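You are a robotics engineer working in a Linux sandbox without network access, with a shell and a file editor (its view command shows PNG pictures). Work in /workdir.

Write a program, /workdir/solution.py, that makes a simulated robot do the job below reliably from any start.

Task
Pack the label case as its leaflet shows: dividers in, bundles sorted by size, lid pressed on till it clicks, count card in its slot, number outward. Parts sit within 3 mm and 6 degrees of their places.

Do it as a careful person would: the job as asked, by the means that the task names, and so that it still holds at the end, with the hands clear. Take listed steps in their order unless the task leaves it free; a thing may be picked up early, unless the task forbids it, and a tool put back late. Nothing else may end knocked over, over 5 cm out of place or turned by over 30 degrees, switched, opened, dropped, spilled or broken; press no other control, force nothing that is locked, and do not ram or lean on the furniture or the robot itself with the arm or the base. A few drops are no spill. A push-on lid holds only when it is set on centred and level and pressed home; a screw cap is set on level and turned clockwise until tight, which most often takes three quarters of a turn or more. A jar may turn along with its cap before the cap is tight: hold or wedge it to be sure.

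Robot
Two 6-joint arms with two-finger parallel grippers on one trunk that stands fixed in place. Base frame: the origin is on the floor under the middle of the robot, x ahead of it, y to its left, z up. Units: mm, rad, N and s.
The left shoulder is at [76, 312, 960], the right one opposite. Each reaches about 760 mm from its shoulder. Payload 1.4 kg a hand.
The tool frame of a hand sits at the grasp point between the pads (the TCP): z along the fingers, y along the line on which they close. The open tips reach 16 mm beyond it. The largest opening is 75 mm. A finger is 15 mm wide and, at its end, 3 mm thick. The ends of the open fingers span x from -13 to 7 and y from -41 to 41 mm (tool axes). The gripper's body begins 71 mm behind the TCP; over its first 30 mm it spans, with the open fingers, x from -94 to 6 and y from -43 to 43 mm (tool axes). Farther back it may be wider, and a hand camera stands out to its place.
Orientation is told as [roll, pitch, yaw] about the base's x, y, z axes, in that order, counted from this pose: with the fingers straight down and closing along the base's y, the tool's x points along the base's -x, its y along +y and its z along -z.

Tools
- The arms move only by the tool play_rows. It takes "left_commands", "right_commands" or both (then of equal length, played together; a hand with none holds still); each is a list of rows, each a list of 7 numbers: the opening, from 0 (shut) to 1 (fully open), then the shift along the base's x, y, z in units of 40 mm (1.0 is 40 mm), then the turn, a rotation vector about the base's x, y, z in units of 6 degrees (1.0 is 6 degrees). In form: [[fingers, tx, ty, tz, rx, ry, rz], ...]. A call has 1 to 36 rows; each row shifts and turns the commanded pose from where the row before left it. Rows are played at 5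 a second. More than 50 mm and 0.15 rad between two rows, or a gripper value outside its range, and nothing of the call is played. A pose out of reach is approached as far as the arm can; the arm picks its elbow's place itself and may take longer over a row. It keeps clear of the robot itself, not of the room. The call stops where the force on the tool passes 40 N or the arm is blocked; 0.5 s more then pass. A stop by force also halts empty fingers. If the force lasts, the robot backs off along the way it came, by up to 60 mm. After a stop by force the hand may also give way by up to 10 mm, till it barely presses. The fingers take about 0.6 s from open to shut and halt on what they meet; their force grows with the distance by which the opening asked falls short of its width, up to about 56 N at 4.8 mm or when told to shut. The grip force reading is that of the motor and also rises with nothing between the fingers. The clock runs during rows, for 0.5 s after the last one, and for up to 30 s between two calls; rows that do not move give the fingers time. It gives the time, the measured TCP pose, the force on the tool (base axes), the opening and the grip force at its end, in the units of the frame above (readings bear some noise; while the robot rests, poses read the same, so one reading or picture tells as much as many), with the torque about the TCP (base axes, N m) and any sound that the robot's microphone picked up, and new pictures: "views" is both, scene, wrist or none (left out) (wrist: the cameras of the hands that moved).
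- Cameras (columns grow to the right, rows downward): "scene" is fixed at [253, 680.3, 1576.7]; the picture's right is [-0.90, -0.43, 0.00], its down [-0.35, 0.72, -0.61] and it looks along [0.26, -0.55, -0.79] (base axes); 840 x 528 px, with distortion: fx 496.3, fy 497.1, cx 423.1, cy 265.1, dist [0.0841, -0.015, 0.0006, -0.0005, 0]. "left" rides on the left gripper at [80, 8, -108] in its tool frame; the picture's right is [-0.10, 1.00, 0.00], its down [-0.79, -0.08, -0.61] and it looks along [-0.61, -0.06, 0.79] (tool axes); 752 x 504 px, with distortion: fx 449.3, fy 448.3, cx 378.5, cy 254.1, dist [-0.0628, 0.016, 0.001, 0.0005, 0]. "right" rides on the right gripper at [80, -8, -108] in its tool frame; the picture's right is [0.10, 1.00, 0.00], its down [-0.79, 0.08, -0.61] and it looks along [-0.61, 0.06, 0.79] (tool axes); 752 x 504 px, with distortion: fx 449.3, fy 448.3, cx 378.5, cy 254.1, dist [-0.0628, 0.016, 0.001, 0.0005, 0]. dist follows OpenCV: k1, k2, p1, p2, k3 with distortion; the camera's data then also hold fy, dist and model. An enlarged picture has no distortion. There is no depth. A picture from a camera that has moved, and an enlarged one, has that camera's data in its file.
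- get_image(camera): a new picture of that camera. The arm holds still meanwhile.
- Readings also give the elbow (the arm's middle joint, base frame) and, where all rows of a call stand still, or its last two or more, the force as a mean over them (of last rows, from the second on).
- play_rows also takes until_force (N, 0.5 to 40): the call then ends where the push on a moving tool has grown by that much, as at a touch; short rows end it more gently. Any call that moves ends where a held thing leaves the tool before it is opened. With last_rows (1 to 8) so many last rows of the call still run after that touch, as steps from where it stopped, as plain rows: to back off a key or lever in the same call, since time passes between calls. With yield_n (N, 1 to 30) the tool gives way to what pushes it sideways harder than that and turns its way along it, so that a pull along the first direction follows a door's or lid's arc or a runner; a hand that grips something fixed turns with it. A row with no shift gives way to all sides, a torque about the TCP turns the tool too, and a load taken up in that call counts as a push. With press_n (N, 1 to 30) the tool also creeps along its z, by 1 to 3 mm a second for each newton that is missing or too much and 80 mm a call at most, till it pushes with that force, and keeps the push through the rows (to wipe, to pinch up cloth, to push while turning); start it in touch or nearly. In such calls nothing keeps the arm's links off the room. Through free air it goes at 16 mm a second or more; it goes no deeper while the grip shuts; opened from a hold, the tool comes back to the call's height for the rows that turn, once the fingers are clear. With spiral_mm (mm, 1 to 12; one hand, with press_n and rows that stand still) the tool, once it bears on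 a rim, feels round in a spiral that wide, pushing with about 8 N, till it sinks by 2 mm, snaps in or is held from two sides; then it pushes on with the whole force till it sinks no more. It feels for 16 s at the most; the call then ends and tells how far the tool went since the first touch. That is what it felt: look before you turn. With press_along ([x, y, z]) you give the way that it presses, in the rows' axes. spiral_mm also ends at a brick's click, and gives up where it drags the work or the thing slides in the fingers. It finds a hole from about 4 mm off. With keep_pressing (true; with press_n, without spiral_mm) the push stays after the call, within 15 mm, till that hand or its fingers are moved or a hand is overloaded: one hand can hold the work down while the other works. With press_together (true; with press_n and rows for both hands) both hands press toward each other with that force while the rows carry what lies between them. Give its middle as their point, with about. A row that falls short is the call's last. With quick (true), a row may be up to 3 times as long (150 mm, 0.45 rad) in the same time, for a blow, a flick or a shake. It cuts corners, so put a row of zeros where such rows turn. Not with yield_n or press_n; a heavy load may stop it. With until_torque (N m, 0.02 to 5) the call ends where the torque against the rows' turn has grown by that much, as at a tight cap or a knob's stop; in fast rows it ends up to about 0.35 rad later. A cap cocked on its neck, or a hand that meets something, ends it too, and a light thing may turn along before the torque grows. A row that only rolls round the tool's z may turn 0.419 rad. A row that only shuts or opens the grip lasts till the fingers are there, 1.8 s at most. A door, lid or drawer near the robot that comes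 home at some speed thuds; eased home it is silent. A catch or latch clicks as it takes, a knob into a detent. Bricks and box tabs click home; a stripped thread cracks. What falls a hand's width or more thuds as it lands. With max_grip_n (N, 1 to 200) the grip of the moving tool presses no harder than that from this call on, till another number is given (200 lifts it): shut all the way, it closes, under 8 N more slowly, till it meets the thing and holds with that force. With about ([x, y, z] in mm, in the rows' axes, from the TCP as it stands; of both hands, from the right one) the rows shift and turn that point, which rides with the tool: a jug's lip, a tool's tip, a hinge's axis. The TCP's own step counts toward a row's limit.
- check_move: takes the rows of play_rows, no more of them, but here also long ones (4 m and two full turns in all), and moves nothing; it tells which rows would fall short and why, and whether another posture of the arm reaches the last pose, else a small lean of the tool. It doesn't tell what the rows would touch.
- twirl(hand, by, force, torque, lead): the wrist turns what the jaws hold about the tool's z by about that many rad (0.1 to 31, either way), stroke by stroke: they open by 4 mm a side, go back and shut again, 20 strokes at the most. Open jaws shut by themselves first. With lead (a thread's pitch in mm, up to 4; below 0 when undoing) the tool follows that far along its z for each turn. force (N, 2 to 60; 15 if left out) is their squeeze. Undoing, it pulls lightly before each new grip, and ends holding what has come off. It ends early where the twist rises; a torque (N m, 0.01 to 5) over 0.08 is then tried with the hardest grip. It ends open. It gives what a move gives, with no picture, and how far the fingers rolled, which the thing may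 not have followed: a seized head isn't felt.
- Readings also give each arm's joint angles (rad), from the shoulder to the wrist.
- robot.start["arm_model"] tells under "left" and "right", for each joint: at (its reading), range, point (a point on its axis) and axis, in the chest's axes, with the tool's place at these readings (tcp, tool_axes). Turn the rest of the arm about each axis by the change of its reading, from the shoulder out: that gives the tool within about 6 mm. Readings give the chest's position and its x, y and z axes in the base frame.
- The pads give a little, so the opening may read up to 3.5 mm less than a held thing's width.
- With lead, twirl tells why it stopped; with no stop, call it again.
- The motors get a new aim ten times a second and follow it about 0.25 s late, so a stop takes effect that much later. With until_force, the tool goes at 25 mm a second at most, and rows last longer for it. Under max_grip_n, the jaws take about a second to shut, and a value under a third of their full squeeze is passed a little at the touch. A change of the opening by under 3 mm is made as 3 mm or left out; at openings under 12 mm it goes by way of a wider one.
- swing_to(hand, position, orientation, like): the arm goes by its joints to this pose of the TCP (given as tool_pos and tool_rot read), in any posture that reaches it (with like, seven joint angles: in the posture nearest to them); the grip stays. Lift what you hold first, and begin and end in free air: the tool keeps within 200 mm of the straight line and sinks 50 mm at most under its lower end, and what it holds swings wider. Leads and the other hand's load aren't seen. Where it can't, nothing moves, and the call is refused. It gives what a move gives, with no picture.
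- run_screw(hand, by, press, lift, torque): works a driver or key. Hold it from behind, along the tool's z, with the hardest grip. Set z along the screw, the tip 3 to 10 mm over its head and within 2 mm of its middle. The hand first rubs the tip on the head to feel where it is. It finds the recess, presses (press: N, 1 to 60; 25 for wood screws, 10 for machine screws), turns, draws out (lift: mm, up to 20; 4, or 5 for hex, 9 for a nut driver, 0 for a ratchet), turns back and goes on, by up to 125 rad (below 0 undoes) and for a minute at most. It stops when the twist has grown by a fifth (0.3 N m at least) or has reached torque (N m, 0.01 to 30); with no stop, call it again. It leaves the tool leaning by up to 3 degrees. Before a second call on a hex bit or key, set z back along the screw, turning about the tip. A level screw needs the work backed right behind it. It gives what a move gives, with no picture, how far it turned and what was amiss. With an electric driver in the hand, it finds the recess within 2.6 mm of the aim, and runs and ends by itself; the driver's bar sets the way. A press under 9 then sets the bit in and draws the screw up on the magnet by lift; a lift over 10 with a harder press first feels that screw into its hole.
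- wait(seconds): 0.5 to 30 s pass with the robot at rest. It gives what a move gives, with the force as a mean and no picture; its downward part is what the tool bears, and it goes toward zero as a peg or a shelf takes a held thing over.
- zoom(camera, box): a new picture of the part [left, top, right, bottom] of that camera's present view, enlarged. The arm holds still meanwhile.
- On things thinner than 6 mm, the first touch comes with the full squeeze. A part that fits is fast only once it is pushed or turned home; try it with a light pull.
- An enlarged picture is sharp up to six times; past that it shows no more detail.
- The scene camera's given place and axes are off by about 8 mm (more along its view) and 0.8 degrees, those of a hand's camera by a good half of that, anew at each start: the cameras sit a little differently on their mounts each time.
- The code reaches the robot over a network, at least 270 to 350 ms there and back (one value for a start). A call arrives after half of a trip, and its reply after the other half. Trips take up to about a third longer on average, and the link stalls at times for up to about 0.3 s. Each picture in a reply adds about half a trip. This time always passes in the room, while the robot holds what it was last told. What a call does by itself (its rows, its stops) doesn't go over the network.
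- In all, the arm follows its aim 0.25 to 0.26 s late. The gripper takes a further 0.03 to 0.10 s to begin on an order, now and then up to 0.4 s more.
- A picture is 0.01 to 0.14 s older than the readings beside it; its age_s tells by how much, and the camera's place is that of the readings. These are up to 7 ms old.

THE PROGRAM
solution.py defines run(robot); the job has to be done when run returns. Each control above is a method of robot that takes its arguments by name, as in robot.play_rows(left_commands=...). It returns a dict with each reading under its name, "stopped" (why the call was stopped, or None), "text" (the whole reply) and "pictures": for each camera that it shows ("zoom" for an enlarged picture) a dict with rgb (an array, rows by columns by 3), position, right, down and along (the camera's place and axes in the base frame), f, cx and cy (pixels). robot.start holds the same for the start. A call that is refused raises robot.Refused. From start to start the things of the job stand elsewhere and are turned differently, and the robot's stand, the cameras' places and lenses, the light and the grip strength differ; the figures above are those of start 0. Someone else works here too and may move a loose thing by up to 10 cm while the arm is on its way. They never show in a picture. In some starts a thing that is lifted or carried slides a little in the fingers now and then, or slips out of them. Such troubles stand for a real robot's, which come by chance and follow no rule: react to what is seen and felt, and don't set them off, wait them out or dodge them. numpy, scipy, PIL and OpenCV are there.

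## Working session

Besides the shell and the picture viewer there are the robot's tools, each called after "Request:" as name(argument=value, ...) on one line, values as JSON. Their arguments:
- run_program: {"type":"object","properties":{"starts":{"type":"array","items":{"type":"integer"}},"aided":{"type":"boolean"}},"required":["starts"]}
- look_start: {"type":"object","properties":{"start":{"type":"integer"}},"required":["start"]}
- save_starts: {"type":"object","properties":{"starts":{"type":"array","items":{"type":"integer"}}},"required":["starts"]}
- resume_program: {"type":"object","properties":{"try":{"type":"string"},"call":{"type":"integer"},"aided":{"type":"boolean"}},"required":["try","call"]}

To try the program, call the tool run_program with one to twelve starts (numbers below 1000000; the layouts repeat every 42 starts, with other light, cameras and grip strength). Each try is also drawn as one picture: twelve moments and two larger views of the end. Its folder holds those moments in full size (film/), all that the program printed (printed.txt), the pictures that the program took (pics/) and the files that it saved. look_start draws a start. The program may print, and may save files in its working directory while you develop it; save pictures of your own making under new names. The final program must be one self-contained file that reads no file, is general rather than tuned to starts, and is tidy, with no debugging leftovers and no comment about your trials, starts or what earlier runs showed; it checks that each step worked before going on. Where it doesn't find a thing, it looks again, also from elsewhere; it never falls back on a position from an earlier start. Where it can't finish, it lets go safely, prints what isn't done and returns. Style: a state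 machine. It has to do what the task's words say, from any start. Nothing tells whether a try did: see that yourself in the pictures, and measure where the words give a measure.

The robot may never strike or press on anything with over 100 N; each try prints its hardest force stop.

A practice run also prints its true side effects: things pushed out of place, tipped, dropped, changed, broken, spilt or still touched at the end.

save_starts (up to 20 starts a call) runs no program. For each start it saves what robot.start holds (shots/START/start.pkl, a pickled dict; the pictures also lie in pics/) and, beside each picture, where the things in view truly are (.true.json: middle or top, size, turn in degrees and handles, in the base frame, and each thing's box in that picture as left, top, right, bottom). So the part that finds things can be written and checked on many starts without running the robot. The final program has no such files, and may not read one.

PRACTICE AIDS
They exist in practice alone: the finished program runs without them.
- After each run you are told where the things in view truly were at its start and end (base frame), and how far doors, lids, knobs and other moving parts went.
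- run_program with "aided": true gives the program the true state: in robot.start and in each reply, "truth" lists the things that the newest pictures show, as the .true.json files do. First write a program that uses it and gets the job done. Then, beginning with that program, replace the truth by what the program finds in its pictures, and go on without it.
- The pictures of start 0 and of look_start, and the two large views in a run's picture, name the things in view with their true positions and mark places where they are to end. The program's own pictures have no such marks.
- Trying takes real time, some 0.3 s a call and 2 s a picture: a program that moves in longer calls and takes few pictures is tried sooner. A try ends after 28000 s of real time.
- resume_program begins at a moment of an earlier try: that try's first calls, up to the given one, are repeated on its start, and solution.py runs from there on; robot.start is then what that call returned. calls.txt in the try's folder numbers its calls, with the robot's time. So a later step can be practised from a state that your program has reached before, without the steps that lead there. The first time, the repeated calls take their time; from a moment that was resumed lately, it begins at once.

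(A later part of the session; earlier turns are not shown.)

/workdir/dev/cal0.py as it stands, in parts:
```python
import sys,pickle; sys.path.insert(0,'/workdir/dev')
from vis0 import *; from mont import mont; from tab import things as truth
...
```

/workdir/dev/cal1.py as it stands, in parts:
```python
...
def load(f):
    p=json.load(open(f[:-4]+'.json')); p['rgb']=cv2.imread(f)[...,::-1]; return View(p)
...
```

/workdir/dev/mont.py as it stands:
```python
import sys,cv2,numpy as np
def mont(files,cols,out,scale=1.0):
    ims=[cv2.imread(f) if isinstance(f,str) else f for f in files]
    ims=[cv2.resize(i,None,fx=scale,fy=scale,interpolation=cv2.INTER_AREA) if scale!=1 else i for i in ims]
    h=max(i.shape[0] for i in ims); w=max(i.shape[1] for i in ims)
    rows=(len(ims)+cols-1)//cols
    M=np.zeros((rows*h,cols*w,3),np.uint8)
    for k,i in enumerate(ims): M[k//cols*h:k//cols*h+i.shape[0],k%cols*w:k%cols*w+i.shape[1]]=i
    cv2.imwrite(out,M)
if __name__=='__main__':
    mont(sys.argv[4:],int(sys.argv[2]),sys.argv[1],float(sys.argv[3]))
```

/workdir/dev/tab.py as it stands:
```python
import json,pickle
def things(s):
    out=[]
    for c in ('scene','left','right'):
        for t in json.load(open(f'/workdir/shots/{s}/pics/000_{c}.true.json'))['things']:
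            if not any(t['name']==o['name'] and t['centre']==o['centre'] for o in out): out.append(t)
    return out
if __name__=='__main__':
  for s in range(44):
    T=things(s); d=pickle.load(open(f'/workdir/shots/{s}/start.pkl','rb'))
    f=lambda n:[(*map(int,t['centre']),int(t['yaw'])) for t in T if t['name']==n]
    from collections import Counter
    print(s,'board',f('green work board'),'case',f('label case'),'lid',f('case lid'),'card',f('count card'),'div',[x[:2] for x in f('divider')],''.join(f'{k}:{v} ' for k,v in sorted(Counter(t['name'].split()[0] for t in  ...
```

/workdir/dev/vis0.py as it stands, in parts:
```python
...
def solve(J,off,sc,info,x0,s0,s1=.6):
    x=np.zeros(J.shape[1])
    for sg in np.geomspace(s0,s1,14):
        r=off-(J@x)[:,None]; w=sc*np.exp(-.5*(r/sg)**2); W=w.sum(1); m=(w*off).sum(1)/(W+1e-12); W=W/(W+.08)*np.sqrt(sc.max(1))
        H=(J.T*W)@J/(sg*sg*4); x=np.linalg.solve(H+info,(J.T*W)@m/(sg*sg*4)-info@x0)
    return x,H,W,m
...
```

View /workdir/pics/m1.png

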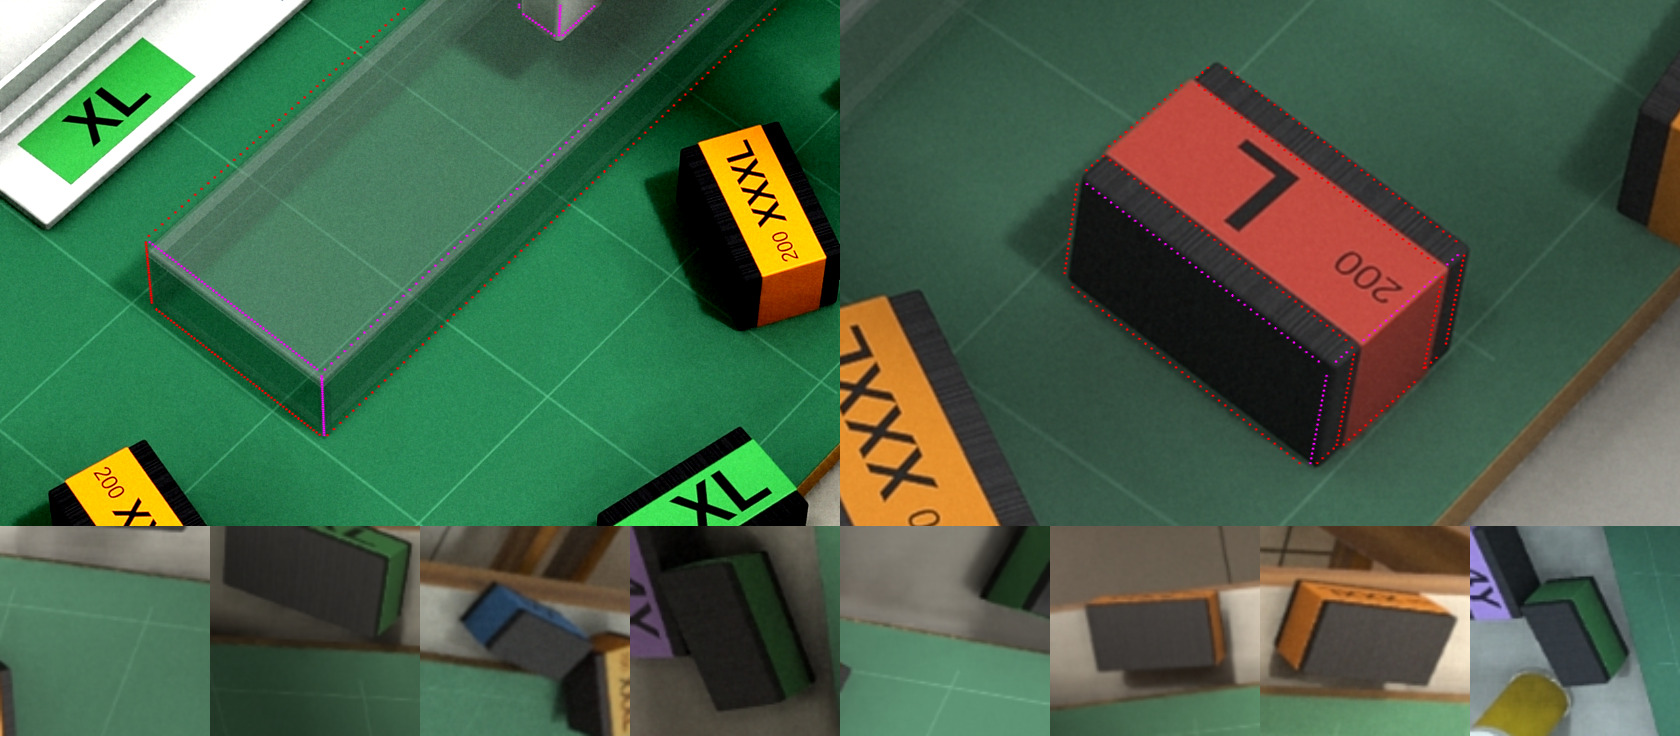

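```bash
mkdir -p /workdir/dev/src && cd /workdir/dev/src && cat > 10_geometry.py <<'E'
"""Packs the label case: dividers, bundles by size, lid, count card.

Everything is worked out in the case frame: origin on the work board under the middle of the
trough, x away from the size stickers, y along the trough towards the XL end, z up; mm and rad.
Each hand camera is located by fitting the edges of the known station to its picture, which also
calibrates the arm as the job goes on. The state machine is the class Packer at the end.
"""
import itertools
from collections import namedtuple

import cv2
import numpy as np
from scipy.spatial.transform import Rotation

# ----------------------------------------------------------------------------------- geometry

X, Y, Z = np.eye(3)
CORNERS = np.array(list(itertools.product((-1, 1), repeat=3)))
BOX_EDGES = CORNERS[[(a, b) for a in range(8) for b in range(a) if a ^ b in (1, 2, 4)]]


def pose(place=(0, 0, 0), axes=np.eye(3)):
    place, axes = np.asarray(place, float), np.asarray(axes, float)
    T = np.zeros(np.broadcast_shapes(place.shape[:-1], axes.shape[:-2]) + (4, 4))
    T[..., :3, :3], T[..., :3, 3], T[..., 3, 3] = axes, place, 1
    return T


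def turn(axis, angle=1.0):
    vector = np.asarray(angle, float)[..., None] * axis
    axes = Rotation.from_rotvec(vector.reshape(-1, 3)).as_matrix()
    return pose(axes=axes.reshape(vector.shape + (3,)))


def inverse(T):
    return np.linalg.inv(T)


def apply(T, points):
    points = np.asarray(points, float)
    shift = T[..., :3, 3] if points.ndim == 1 else T[..., None, :3, 3]
    return points @ np.swapaxes(T[..., :3, :3], -1, -2) + shift


def nudged(T, step):
    """T shifted by step[:3] and turned about its own origin by the rotation vector step[3:]."""
    return pose(T[:3, 3] + step[:3], (turn(step[3:]) @ T)[:3, :3])


def difference(A, B):
    """The step that nudges B onto A."""
    return np.r_[A[:3, 3] - B[:3, 3], Rotation.from_matrix(A[:3, :3] @ B[:3, :3].T).as_rotvec()]


def length(vectors):
    return np.linalg.norm(vectors, axis=-1)


def spread(shift, angle, frame=np.eye(4)):
    """Covariance of a pose with these standard deviations along and about the frame's axes."""
    axes = np.kron(np.eye(2), frame[:3, :3])
    return axes @ np.diag(np.r_[np.ones(3) * shift, np.ones(3) * angle] ** 2) @ axes.T


E
cat > 20_parts.py <<'E'
# -------------------------------------------------------------------------------------- parts

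COLOURS = dict(bench=(160, 158, 150), mat=(62, 112, 84), case=(180, 180, 178), wood=(160, 112, 66),
               cloth=(38, 38, 40), white=(205, 203, 195), card=(200, 165, 30), glass=(175, 180, 182),
               xl=(75, 150, 80), xxl=(80, 130, 190), xxxl=(215, 130, 45), red=(190, 60, 55),
               purple=(145, 110, 190))
SIZES = ("xl", "xxl", "xxxl")
BUNDLES = SIZES + ("red", "purple")

BOARD_HEIGHT = 740.0
BOARD_X, BOARD_Y, BENCH = (-257.6, 72.4), (-320.0, 320.0), -10.0
FLOOR, LEDGE, RIM, CARD_RIM, HOLDER_RIM = 3.1, 7.1, 16.6, 14.6, 11.1
STICKER_X, STICKER_Y = -45.9, dict(xl=111.1, xxl=28.2, xxxl=-55.2)
DIVIDER_Y = (76.8, -20.25)
BUNDLE_Y = dict(xl=(97.0, 125.4), xxl=(56.7, 28.3, -0.1), xxxl=(-40.4, -68.8, -97.2, -125.6))
CARD_SLOT = (-50.8, -116.5)
HOLDERS = ((-87.6, 245.0), (-32.6, 245.0), (22.4, 245.0))

Box = namedtuple("Box", "material pose half")


def box(material, x, y, z):
    spans = np.sort([x, y, z])
    return Box(material, pose(spans.mean(1)), np.ptp(spans, axis=1) / 2)


def walls(material, middle, outer, inner, z):
    (x, y), found = middle, []
    for s in (-1, 1):
        found.append(box(material, (x + s * inner[0], x + s * outer[0]), (y - outer[1], y + outer[1]), z))
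        found.append(box(material, (x - outer[0], x + outer[0]), (y + s * inner[1], y + s * outer[1]), z))
    return found


def bevel(middle, axis, half_length, size):
    """A square bar standing on one edge: the lead-in of a rib or a wall."""
    return Box("case", pose(middle) @ turn(axis, np.pi / 4), np.where(axis, half_length, size / 2 ** 0.5))


def pocket(middle, outer, inner, top, lead):
    found = walls("case", middle, outer, inner, (FLOOR, top - lead))
    found += walls("case", middle, outer, np.add(inner, lead), (top - lead, top))
    for s in (-1, 1):
        found.append(bevel((middle[0] + s * (inner[0] + lead), middle[1], top - lead), Y, inner[1] + lead, lead))
        found.append(bevel((middle[0], middle[1] + s * (inner[1] + lead), top - lead), X, inner[0] + lead, lead))
    return found


def station_boxes():
    found = [box("mat", BOARD_X, BOARD_Y, (-0.5, 0)), box("wood", BOARD_X, BOARD_Y, (BENCH, -0.1)),
             box("case", (-59.9, 31.5), (-148.5, 148.5), (0, FLOOR))]
    found += walls("case", (0, 0), (31.7, 148.5), (26, 143), (1, LEDGE))
    found += pocket((0, 0), (26.9, 143.8), (23.3, 140.5), RIM, 1.5)
    found += pocket(CARD_SLOT, (6.1, 27.1), (1.4, 22.5), CARD_RIM, 1.4)
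    for y, side, end in itertools.product(DIVIDER_Y, (-3.4, 3.4), (-1, 1)):
        found.append(box("case", (end * 19.8, end * 24), (y + side - 1.6, y + side + 1.6), (FLOOR, RIM - 1.5)))
        found.append(bevel((end * 21.9, y + side, RIM - 1.5), X, 2.1, 1.6))
    for size, y in STICKER_Y.items():
        found.append(box(size, (STICKER_X - 10.1, STICKER_X + 10.1), (y - 24.1, y + 24.1), (FLOOR, FLOOR + 0.4)))
    for middle in HOLDERS:
        found += walls("wood", middle, (8, 29.1), (2.2, 25.6), (0, HOLDER_RIM))
    return found


SHAPES = {size: [box("cloth", (-22, 22), (-14, 14), (-11.8, 11.8)), box(size, (-22.4, 22.4), (-9, 9), (-12.1, 12.1))]
          for size in BUNDLES}
SHAPES.update(divider=[box("white", (-23, 23), (-1.5, 1.5), (-13, 13))],
              card=[box("card", (-22, 22), (-1, 1), (-20, 20))],
              lid=[box("glass", (-30.2, 30.2), (-147, 147), (-15, 15)), box("white", (-7, 7), (-28, 28), (15, 34))],
              station=station_boxes())


class Thing:
    """A rigid thing made of boxes. A bundle's print is on its +z face, the card's on its +y face."""

    def __init__(self, kind, where):
        self.kind, self.pose = kind, where
        boxes = SHAPES[kind]
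        self.frames = np.array([b.pose for b in boxes])
        self.halves = np.array([b.half for b in boxes])
        self.colours = np.array([COLOURS[b.material] for b in boxes], float)
        self.clear = np.array([b.material == "glass" for b in boxes])
        self.half = self.halves.max(0)
        top_only = BOX_EDGES[(BOX_EDGES[:, :, 2] > 0).all(1)]
        self.edges = np.concatenate([apply(b.pose, (BOX_EDGES if b.half[2] > 0.5 else top_only) * b.half)
                                     for b in boxes])

    @property
    def middle(self):
        return self.pose[:3, 3]

    def reach(self, where, direction=Z):
        """How far the thing extends from its middle in a direction, when posed so."""
        return np.abs(direction @ where[..., :3, :3]) @ self.half


class Solids:
    """The boxes of several things, for casting rays at."""

    def __init__(self, things):
        self.frames = np.concatenate([t.pose @ t.frames for t in things])
        self.halves = np.concatenate([t.halves for t in things])
        self.colours = np.concatenate([t.colours for t in things])
        self.clear = np.concatenate([t.clear for t in things])

    def cast(self, eye, rays):
        """For each unit ray: distance to the first opaque box, its colour, its normal, and the colour seen."""
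        axes, rows = self.frames[:, :3, :3], np.arange(len(rays))
        start = np.einsum("mji,mj->im", axes, eye - self.frames[:, :3, 3]).astype(np.float32)[:, None]
        slope = (rays @ axes.transpose(2, 1, 0) + 1e-9).astype(np.float32)
        middle, half = -start / slope, self.halves.T.astype(np.float32)[:, None] / np.abs(slope)
        entry = middle - half
        distance = entry.max(0)
        distance[(distance > (middle + half).min(0)) | (distance < 0)] = np.inf

        def first(allowed):
            masked = np.where(allowed, distance, np.inf)
            index = masked.argmin(1)
            face, hit = entry[:, rows, index].argmax(0), np.isfinite(masked[rows, index])[:, None]
            normal = np.where(hit, -np.sign(slope[face, rows, index])[:, None] * axes[index, :, face], Z)
            colour = np.where(hit, self.colours[index], COLOURS["bench"])
            return masked[rows, index], colour, normal, colour * (0.65 + 0.35 * normal[:, 2:])

        depth, colour, normal, seen = first(~self.clear)
        if self.clear.any():
            glass_depth, glass, glass_normal, _ = first(self.clear)
            share = (0.2 * (glass_depth < depth))[:, None]
            tint = glass * (0.45 + 0.55 * glass_normal[:, 2:])
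            colour, seen = colour + share * (tint - colour), seen + share * (tint - seen)
        return depth, colour, normal, seen


E
cat > 30_vision.py <<'E'
# ------------------------------------------------------------------------------------- vision

# One finger's outline as the hand camera sees it (tool axes, y from the pad outwards): up the
# outer edge, over the tip and down the far edge of the pad.
FINGER = np.array([[6.04, 22.87, -49.0], [5.98, 13.22, -25.75], [5.88, 7.56, -11.94], [5.71, 6.13, -3.3],
                   [5.91, 2.59, 15.5], [5.0, 0.15, 15.57], [-5.22, 0.04, 15.21], [-17.84, 0.05, 1.17],
                   [-32.99, 1.1, -15.45], [-44.75, 1.91, -28.38]])

Probes = namedtuple("Probes", "points pixels normals contrast faint")
Fit = namedtuple("Fit", "pose information share count")


def contrast(before, after):
    """A change of colour, with the brightness counting less than the hue."""
    change = np.log((after + 15) / (before + 15))
    return change - 0.6 * change.mean(-1, keepdims=True)


def chroma(rgb):
    logs = np.log(np.asarray(rgb, np.float32) + 10)
    return logs - logs.mean(-1, keepdims=True)


class View:
    """A picture, with the pose that its camera is believed to have."""

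    def __init__(self, picture):
        self.image = cv2.GaussianBlur(np.asarray(picture["rgb"], np.float32), (0, 0), 0.7)
        self.size = np.array(self.image.shape[1::-1])
        self.lens = np.array([[picture["f"], 0, picture["cx"]],
                              [0, picture.get("fy", picture["f"]), picture["cy"]], [0, 0, 1.0]])
        self.distortion = np.array(picture.get("dist", np.zeros(5)), float)
        axes = Rotation.from_matrix(np.c_[picture["right"], picture["down"], picture["along"]]).as_matrix()
        self.pose = pose(picture["position"], axes)
        self.free = np.ones(self.image.shape[:2], np.uint8)

    @property
    def eye(self):
        return self.pose[:3, 3]

    def project(self, points):
        local = (points - self.eye) @ self.pose[:3, :3]
        depth = np.maximum(local[..., 2], 0.1)
        x, y, (k1, k2, p1, p2) = local[..., 0] / depth, local[..., 1] / depth, self.distortion[:4]
        r = np.minimum(x * x + y * y, 2.5)
        gain = 1 + k1 * r + k2 * r * r + 2 * p1 * np.clip(y, -2, 2) + 2 * p2 * np.clip(x, -2, 2)
        return np.stack([x * gain + p2 * r, y * gain + p1 * r], -1) * np.diag(self.lens)[:2] + self.lens[:2, 2]

    def rays(self, pixels):
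        flat = cv2.undistortPoints(np.asarray(pixels, float).reshape(-1, 1, 2), self.lens, self.distortion)[:, 0]
        rays = np.c_[flat, np.ones(len(flat))] @ self.pose[:3, :3].T
        return rays / length(rays)[:, None]

    def on_level(self, pixel, z):
        ray = self.rays(pixel)[0]
        return self.eye + ray * (z - self.eye[2]) / min(ray[2], -0.01)

    def shows(self, pixels):
        inside = ((pixels > 4) & (pixels < self.size - 5)).all(-1)
        index = np.clip(pixels, 0, self.size - 1).astype(int)
        return inside & (self.free[index[..., 1], index[..., 0]] > 0)

    def colours(self, pixels):
        grid = pixels.astype(np.float32).reshape(len(pixels), -1, 2)
        found = cv2.remap(self.image, grid, None, cv2.INTER_LINEAR, borderMode=cv2.BORDER_REPLICATE)
        return found.reshape(pixels.shape[:-1] + (3,))

    def hide_hand(self, tool, opening):
        """Marks the part of the picture that the hand's own fingers and body cover."""
        root = [[-80, 2, -60], [6, 2, -66], [6, 29, -66], [6, 28, -56]]
        outlines = [(np.r_[FINGER, root] + Y * opening / 2) * (1, side, 1) for side in (-1, 1)]
        outlines.append(np.array([[7, -45, -62], [7, 45, -62], [7, 45, -90], [7, -45, -90]]))
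        covered = np.zeros_like(self.free)
        for outline in outlines:
            cv2.fillPoly(covered, [self.project(apply(tool, outline)).round().astype(np.int32)], 1)
        self.free = 1 - cv2.dilate(covered, np.ones((9, 9)))

    def balance(self):
        """Gains that give the green board its usual colour."""
        rgb = self.image[::4, ::4].reshape(-1, 3)
        mat = rgb[length(chroma(rgb) - chroma(COLOURS["mat"])) < 0.17]
        return COLOURS["mat"] / np.median(mat, 0) if len(mat) > 200 else np.ones(3)

    def materials(self):
        """A mask for each material, from the colour of each pixel."""
        rgb = self.image * self.balance().astype(np.float32)
        names = BUNDLES + ("card", "mat", "wood", "case")
        hues, known = chroma(rgb), chroma([COLOURS[name] for name in names])
        nearest = (hues @ known.T - (known ** 2).sum(1) / 2).argmax(-1)
        masks = {name: nearest == index for index, name in enumerate(names)}
        brightness = rgb.max(-1)
        masks["cloth"] = (masks["case"] & (brightness < 75)) | (brightness < 28)
        masks["white"] = masks["case"] & (brightness > 85) & (length(hues - known[-1]) < 0.11)
        return {name: mask & (self.free > 0) for name, mask in masks.items()}


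def edge_probes(view, thing, others):
    """Points on the thing's edges that should show, with the change of colour expected across each."""
    ends = apply(thing.pose, thing.edges)
    spans = ends[:, 1] - ends[:, 0]
    pixels_per_mm = view.lens[0, 0] / np.maximum(length(ends.mean(1) - view.eye), 90)
    spacing = 7 if thing.kind in ("station", "lid") else 3
    counts = np.clip(length(spans) * pixels_per_mm / spacing, 1, 100).astype(int)
    edge = np.repeat(np.arange(len(ends)), counts)
    along = (np.arange(len(edge)) - (np.cumsum(counts) - counts)[edge] + 0.5) / counts[edge]
    points = ends[edge, 0] + along[:, None] * spans[edge]
    pixels = view.project(points)
    tangents = (view.project(points + 0.001 * spans[edge]) - pixels) * 1000
    keep = view.shows(pixels) & (length(tangents) * np.minimum(along, 1 - along) > 2)
    solids = Solids([thing] + others)
    sight = points[keep] - view.eye
    keep[keep] = solids.cast(view.eye, sight / length(sight)[:, None])[0] > length(sight) - 0.15
    if keep.sum() < 8:
        return None
    points, pixels, tangents = points[keep], pixels[keep], tangents[keep]
    normals = tangents[:, ::-1] * (-1, 1) / length(tangents)[:, None]
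    _, colour_a, normal_a, seen_a = solids.cast(view.eye, view.rays(pixels - 1.5 * normals))
    _, colour_b, normal_b, seen_b = solids.cast(view.eye, view.rays(pixels + 1.5 * normals))
    faint = length(colour_a - colour_b) < 1
    keep = ~faint | ((normal_a * normal_b).sum(1) < 0.9)
    if keep.sum() < 8:
        return None
    return Probes(points[keep], pixels[keep], normals[keep], contrast(seen_a, seen_b)[keep], faint[keep])


def finger_probes(view, tool, opening):
    points, normals = [], []
    for side, k in itertools.product((-1, 1), range(len(FINGER) - 1)):
        a, b = apply(tool, (FINGER[k:k + 2] + Y * opening / 2) * (1, side, 1))
        tangent = view.project(b) - view.project(a)
        count = max(6, int(length(tangent) / 5))
        along = np.linspace(0.05, 0.95, count) if length(b - a) > 5 else np.linspace(0.4, 0.6, count)
        points.append(a + along[:, None] * (b - a))
        normals.append(np.tile(side * tangent[::-1] * (-1, 1) / length(tangent), (count, 1)))
    points = np.concatenate(points)
    return Probes(points, view.project(points), np.concatenate(normals), np.full(points.shape, 0.25),
                  np.zeros(len(points), bool))


def edge_matches(view, probes, radius):
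    """For each probe, the offsets along its normal of the likeliest edges, and their scores."""
    steps = np.arange(-radius - 3, radius + 4)
    lines = probes.pixels[:, None] + steps[:, None] * probes.normals[:, None]
    across = probes.normals[:, None, ::-1] * (1, -1)
    profile = sum(view.colours(lines + k * across) for k in (-1.5, 0, 1.5)) / 3
    slope = length(profile[:, 2:] - profile[:, :-2])
    before, here, after = slope[:, 1:-3], slope[:, 2:-2], slope[:, 3:-1]
    found, wanted = contrast(profile[:, 1:-5], profile[:, 5:-1]), probes.contrast[:, None]
    found_size, wanted_size = length(found) + 1e-6, length(wanted) + 1e-6
    likeness = (found * wanted).sum(2) / found_size / wanted_size
    greyness = np.abs(found.sum(2)) / 3 ** 0.5 / found_size
    crease = np.where((likeness > 0) & (wanted_size > 0.03), 0.6, 0.25) * greyness ** 4 * np.minimum(found_size / 0.12, 1)
    border = np.maximum(likeness, 0) ** 3 * np.minimum(found_size / (0.6 * wanted_size), 1) ** 2
    scores = np.where(probes.faint[:, None], crease, border) * ((here > before) & (here >= after) & (here > 4))
    offsets = steps[3:-3] + np.clip(0.5 * (before - after) / np.minimum(before - 2 * here + after, -1e-6), -1, 1)
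    best = np.argsort(-scores, 1)[:, :5]
    return np.take_along_axis(offsets, best, 1), np.take_along_axis(scores, best, 1)


def fit_pose(view, probe, expected, covariance, radius, start=None, camera=False):
    """Fits a pose so that the edges given by probe(pose) fall on edges of the picture.

    The pose is a thing's, or with camera=True the view's own. It is drawn towards the expected
    one as the covariance allows; edges are first sought within radius pixels.
    """
    current, stiffness = expected if start is None else start, np.linalg.inv(covariance)
    radii = [int(r) for r in (radius, radius / 2, radius / 5) if r >= 5] + [4, 3]
    for radius in radii:
        probes = probe(current)
        if probes is None:
            return Fit(expected, np.zeros((6, 6)), 0.0, 0)
        moved = view.project(probes.points + 0.05 * np.eye(3)[:, None]) - probes.pixels
        slopes = (moved * probes.normals).sum(2).T / 0.05
        slopes = np.c_[slopes, np.cross(probes.points - current[:3, 3], slopes)] * (-1 if camera else 1)
        offsets, scores = edge_matches(view, probes, radius)
        pull, step = stiffness @ difference(current, expected), np.zeros(6)
        for blur in np.geomspace(0.6 * radius, max(0.6, radius / 10), 14):
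            votes = scores * np.exp(-0.5 * ((offsets - (slopes @ step)[:, None]) / blur) ** 2)
            total = votes.sum(1)
            weights = total / (total + 0.08) * np.sqrt(scores.max(1))
            weighted = slopes.T * weights / (2 * blur) ** 2
            targets = (votes * offsets).sum(1) / (total + 1e-12)
            step = np.linalg.solve(weighted @ slopes + stiffness, weighted @ targets - pull)
        current = nudged(current, step)
    matched = weights[~probes.faint] > 0.4
    return Fit(current, weighted @ slopes, matched.sum() / max(len(matched), 1), len(matched))


def fit_camera(view, station, others, covariance, radius):
    def probe(where):
        view.pose = where
        return edge_probes(view, station, others)

    fit = fit_pose(view, probe, view.pose, covariance, radius, camera=True)
    view.pose = fit.pose
    return fit


def fit_thing(view, kind, expected, others, covariance, radius, start=None):
    return fit_pose(view, lambda where: edge_probes(view, Thing(kind, where), others),
                    expected, covariance, radius, start)


def blobs(mask, least):
    """The middles and areas of the patches of a mask, largest first."""
    mask = cv2.morphologyEx(mask.astype(np.uint8), cv2.MORPH_CLOSE, np.ones((3, 3)))
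    _, _, stats, middles = cv2.connectedComponentsWithStats(cv2.morphologyEx(mask, cv2.MORPH_OPEN, np.ones((3, 3))))
    return sorted(((m, s[4]) for m, s in zip(middles[1:], stats[1:]) if s[4] >= least), key=lambda b: -b[1])


def find_case(view, station):
    """Seeks the size stickers in a view posed in the base frame.

    Returns the case's rough pose in that frame and the camera's fit in the case frame, or None.
    """
    masks, camera, guesses = view.materials(), view.pose, []
    spots = {size: [view.on_level(m, BOARD_HEIGHT + FLOOR) for m, _ in blobs(masks[size], 20)[:10]] for size in SIZES}
    grid = np.array([(x, y, 0) for x in range(-330, 150, 20) for y in range(-390, 400, 20)])
    on_board = (np.abs(grid[:, 0] - np.mean(BOARD_X)) < np.ptp(BOARD_X) / 2) & (np.abs(grid[:, 1]) < BOARD_Y[1])
    on_board &= (np.abs(grid[:, 0] + 14) > 46) | (np.abs(grid[:, 1]) > 149)
    for first, second in itertools.combinations(SIZES, 2):
        for a, b in itertools.product(spots[first], spots[second]):
            if abs(length(a - b) / (STICKER_Y[first] - STICKER_Y[second]) - 1) < 0.25:
                middle = (STICKER_X, (STICKER_Y[first] + STICKER_Y[second]) / 2, FLOOR)
                case = pose((a + b) / 2) @ turn(Z, np.arctan2(b[0] - a[0], a[1] - b[1])) @ inverse(pose(middle))
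                pixels = view.project(apply(case, grid))
                shown = view.shows(pixels)
                green = masks["mat"][tuple(pixels[shown].astype(int).T[::-1])]
                guesses.append(((green == on_board[shown]).sum() / (shown.sum() + 10), case))
    for _, case in sorted(guesses, key=lambda g: -g[0])[:3]:
        view.pose = inverse(case) @ camera
        fit = fit_camera(view, station, [], spread(30, 0.08), 40)
        if fit.share > 0.6 and fit.count > 120:
            return case, fit
    view.pose = camera
    return None


def resting_turns(kind):
    """The ways in which a thing of this kind may be found lying, flat or propped on an edge."""
    half_turn, full_turn = (turn(Z, np.radians(np.arange(0, end, 10))) for end in (180, 360))
    if kind == "lid":
        return half_turn
    if kind in BUNDLES:
        return np.concatenate([half_turn, half_turn @ turn(X, np.pi / 2), half_turn @ turn(Y, np.pi / 2),
                               full_turn @ turn(X, 0.4), full_turn @ turn(Y, 0.35)])
    return np.concatenate([half_turn @ turn(X, np.pi / 2), half_turn, full_turn @ turn(X, 0.9)])


def match_patch(view, masks, kind, pixel, height):
    """Poses of a thing that would best explain the coloured patch at a pixel, best first."""
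    middle = view.on_level(pixel, height)
    shrink = min(1.0, length(middle - view.eye) / view.lens[0, 0])
    boxes = [b for b in SHAPES[kind] if b.material != "glass"]
    origin = boxes[0].pose[:3, 3]
    crop = np.array([[shrink, 0, 64 - shrink * pixel[0]], [0, shrink, 64 - shrink * pixel[1]]])
    evidence = [cv2.warpAffine((2 * masks[b.material].astype(np.float32) - 1) * view.free, crop, (128, 128))
                for b in boxes]
    found = []
    for turned in resting_turns(kind):
        where = pose(middle) @ turned
        eye, drawing = apply(inverse(where), view.eye), np.zeros((80, 80), np.uint8)
        for index, b in enumerate(boxes):
            corners = ((view.project(apply(where, CORNERS * b.half)) - pixel) * shrink + 40).round().astype(np.int32)
            for axis in (0, 2) if index else (0, 1, 2):
                if abs(eye[axis]) > b.half[axis]:
                    cv2.fillConvexPoly(drawing, cv2.convexHull(corners[CORNERS[:, axis] * eye[axis] > 0]), index + 1)
        score = sum(cv2.matchTemplate(e, (drawing == index + 1).astype(np.float32), cv2.TM_CCORR) * (index + 1)
                    for index, e in enumerate(evidence))
        _, best, _, at = cv2.minMaxLoc(score)
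        found.append((best, pose(view.on_level(pixel + (np.array(at) - 24) / shrink, height)) @ turned @ pose(-origin)))
    return [where for _, where in sorted(found, key=lambda f: -f[0])]


def shows_print(view, thing, axis, others):
    """Whether the thing's face on this axis that is turned to the camera is printed; None if it can't be told."""
    eye = apply(inverse(thing.pose), view.eye)
    side = np.sign(eye[axis]) * thing.half[axis]
    reach = (6, 16)[axis == 1]
    grid = [np.insert([a, b], axis, side) for a in np.linspace(-18, 18, 37) for b in np.linspace(-reach, reach, 13)]
    points = apply(thing.pose, grid)
    sight, pixels = points - view.eye, view.project(points)
    shown = view.shows(pixels) & (Solids(others).cast(view.eye, sight / length(sight)[:, None])[0] > length(sight))
    if abs(eye[axis]) - abs(side) < 0.3 * length(eye) or shown.mean() < 0.6:
        return None
    brightness = view.colours(pixels[shown]).max(1)
    return bool((brightness < 0.7 * np.percentile(brightness, 75)).mean() > 0.04)


E
cd /workdir && cat > dev/build.sh <<'E'
#!/bin/sh
cat /workdir/dev/src/*.py > /workdir/dev/packer.py
E
chmod +x dev/build.sh && dev/build.sh && cat > dev/dbg.py <<'E'
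import sys,os,pickle,json,glob,time
os.environ.setdefault('OMP_NUM_THREADS','1'); os.environ.setdefault('OPENBLAS_NUM_THREADS','1')
sys.path.insert(0,'/workdir/dev')
import packer
from packer import *
from mont import mont
from tab import things as truth
np.set_printoptions(precision=2,suppress=True,linewidth=200)
def draw(v,things,scale=1):
    im=cv2.resize(v.image[...,::-1].clip(0,255).astype(np.uint8),None,fx=scale,fy=scale,interpolation=cv2.INTER_CUBIC)
    for t in things:
        S=edge_probes(v,t,[o for o in things if o is not t])
        if S:
            for u in S.pixels: cv2.circle(im,tuple((((u+.5)*scale-.5)*16).astype(int).tolist()),9,(0,0,255) if t.kind=='station' else (0,255,255),-1,cv2.LINE_AA,4)
    return im
def case_of(s):
    c=[t for t in truth(s%42) if t['name']=='count card'][0]['centre']; return pose([c[0]+87.6,c[1]-245,740])
E
cat > dev/t1.py <<'E'
from dbg import *
st=Thing('station',pose()); out=[]; C={k:[] for k in SIZES+('case','wood')}
for s in range(44):
    d=pickle.load(open(f'shots/{s}/start.pkl','rb')); line=f'{s:2d}'
    for h in ('scene','left','right'):
        v=View(d['pictures'][h])
        if h!='scene':
            r=d[h+'_tool_rot']; tool=pose(d[h+'_tool_pos'],Rotation.from_euler('xyz',r).as_matrix()@np.diag([-1,1,-1]))
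            f=fit_pose(v,lambda T:finger_probes(v,T,75),tool,spread(7,.004),70); v.hide_hand(f.pose,75); line+=f' f{f.share:.2f}'
        r=find_case(v,st)
        if r:
            e=difference(r[0],case_of(s)); line+=f' {h[0]}:{length(e[:3]):.0f},{np.degrees(e[5]):.0f},{r[1].share:.2f}'; out.append((s,h,v)); g=v.balance()
            for k,P in [(k,[STICKER_X,STICKER_Y[k]+21,3.5]) for k in SIZES]+[('case',[STICKER_X,70,3]),('wood',[-38,245,11])]:
                u=v.project(np.array([P]))
                if h!='scene' and v.shows(u)[0]: C[k].append(v.colours(u)[0]*g)
        else: line+=f' {h[0]}:-'
    print(line,end=' | ' if s%2==0 else '\n')
for k,c in C.items(): print(k,np.median(c,0),np.percentile(length(chroma(c)-chroma(np.median(c,0))),[50,90,100]))
pickle.dump([(s,h,v.pose,v.free) for s,h,v in out],open('dev/found.pkl','wb'))
E
time python3 dev/t1.py
```

```text
 0 s:25,1,0.70 f0.94 l:- f0.76 r:- |  1 s:17,0,0.88 f0.86 l:2,-0,0.80 f0.95 r:29,1,0.81
 2 s:- f0.92 l:- f0.74 r:15,2,0.78 |  3 s:3,0,0.83 f0.92 l:35,1,0.91 f0.89 r:51,-7,0.87
 4 s:17,1,0.82 f0.92 l:14,-1,0.71 f0.88 r:13,0,0.75 |  5 s:36,0,0.82 f0.89 l:45,4,0.88 f0.94 r:-
 6 s:24,0,0.63 f0.80 l:- f0.77 r:13,1,0.74 |  7 s:18,1,0.75 f0.95 l:- f0.87 r:28,-1,0.76
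 8 s:15,1,0.69 f0.81 l:31,-3,0.85 f0.85 r:- |  9 s:- f0.99 l:39,-3,0.79 f0.96 r:10,1,0.83
10 s:23,0,0.78 f0.83 l:8,3,0.91 f0.63 r:15,-1,0.74 | 11 s:12,-0,0.84 f0.87 l:26,3,0.68 f0.82 r:2,1,0.86
12 s:20,1,0.90 f0.90 l:- f0.99 r:- | 13 s:7,0,0.82 f0.88 l:3,2,0.67 f0.94 r:15,-4,0.64
14 s:23,1,0.70 f0.78 l:20,1,0.81 f0.84 r:28,-1,0.73 | 15 s:16,0,0.75 f0.79 l:1,0,0.80 f0.78 r:19,2,0.84
16 s:3,0,0.89 f0.88 l:30,-1,0.90 f0.84 r:11,2,0.84 | 17 s:46,0,0.79 f0.87 l:14,3,0.86 f0.82 r:31,-3,0.83
18 s:22,0,0.75 f0.93 l:8,1,0.83 f0.86 r:29,-3,0.69 | 19 s:7,0,0.81 f0.89 l:23,2,0.89 f0.86 r:26,-2,0.65
20 s:36,0,0.88 f0.82 l:17,3,0.82 f0.93 r:4,-5,0.83 | 21 s:22,-0,0.70 f0.77 l:51,2,0.62 f0.89 r:12,2,0.85
22 s:- f1.00 l:7,2,0.81 f0.93 r:11,1,0.85 | 23 s:- f0.72 l:14,0,0.85 f0.84 r:8,2,0.81
24 s:15,-1,0.77 f0.98 l:31,3,0.79 f0.96 r:23,-3,0.83 | 25 s:5,1,0.79 f0.95 l:- f0.88 r:-
26 s:21,-0,0.83 f0.91 l:16,0,0.84 f0.80 r:38,-1,0.82 | 27 s:17,0,0.76 f0.97 l:16,-3,0.85 f0.98 r:16,3,0.78
28 s:27,-1,0.82 f0.92 l:- f0.95 r:13,1,0.88 | 29 s:30,-1,0.67 f0.90 l:9,2,0.86 f0.86 r:2,-4,0.83
30 s:12,0,0.84 f0.92 l:15,-1,0.80 f0.92 r:29,-6,0.81 | 31 s:- f0.86 l:37,2,0.69 f0.77 r:11,0,0.73
32 s:30,0,0.72 f0.96 l:41,4,0.71 f0.88 r:7,-1,0.86 | 33 s:29,1,0.72 f0.99 l:65,5,0.87 f0.88 r:15,3,0.85
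34 s:15,-0,0.82 f0.87 l:7,2,0.84 f0.95 r:- | 35 s:27,1,0.72 f0.94 l:20,3,0.76 f0.81 r:13,3,0.71
36 s:37,0,0.78 f0.87 l:26,-5,0.82 f0.75 r:- | 37 s:18,0,0.84 f0.92 l:29,2,0.78 f0.89 r:-
38 s:4,0,0.85 f0.92 l:16,2,0.88 f0.93 r:- | 39 s:- f0.88 l:19,3,0.84 f0.84 r:46,2,0.80
40 s:16,-1,0.79 f0.96 l:46,-5,0.73 f0.71 r:- | 41 s:22,-0,0.80 f0.82 l:15,3,0.80 f0.89 r:24,-1,0.77
42 s:21,0,0.86 f0.75 l:26,2,0.89 f0.60 r:58,-1,0.87 | 43 s:19,-0,0.81 f0.95 l:6,-0,0.92 f0.94 r:23,1,0.83
xl [ 82.52 163.48  95.17] [0.02 0.03 0.1 ]
xxl [ 76.14 137.2  185.61] [0.02 0.06 0.12]
xxxl [184.43 141.67  56.44] [0.06 0.13 0.27]
case [174.6  200.57 186.38] [0.01 0.02 0.02]
wood [106.94  93.42  60.6 ] [0.02 0.05 0.09]
real	0m31.380s
user	0m29.897s
sys	0m1.535s
```

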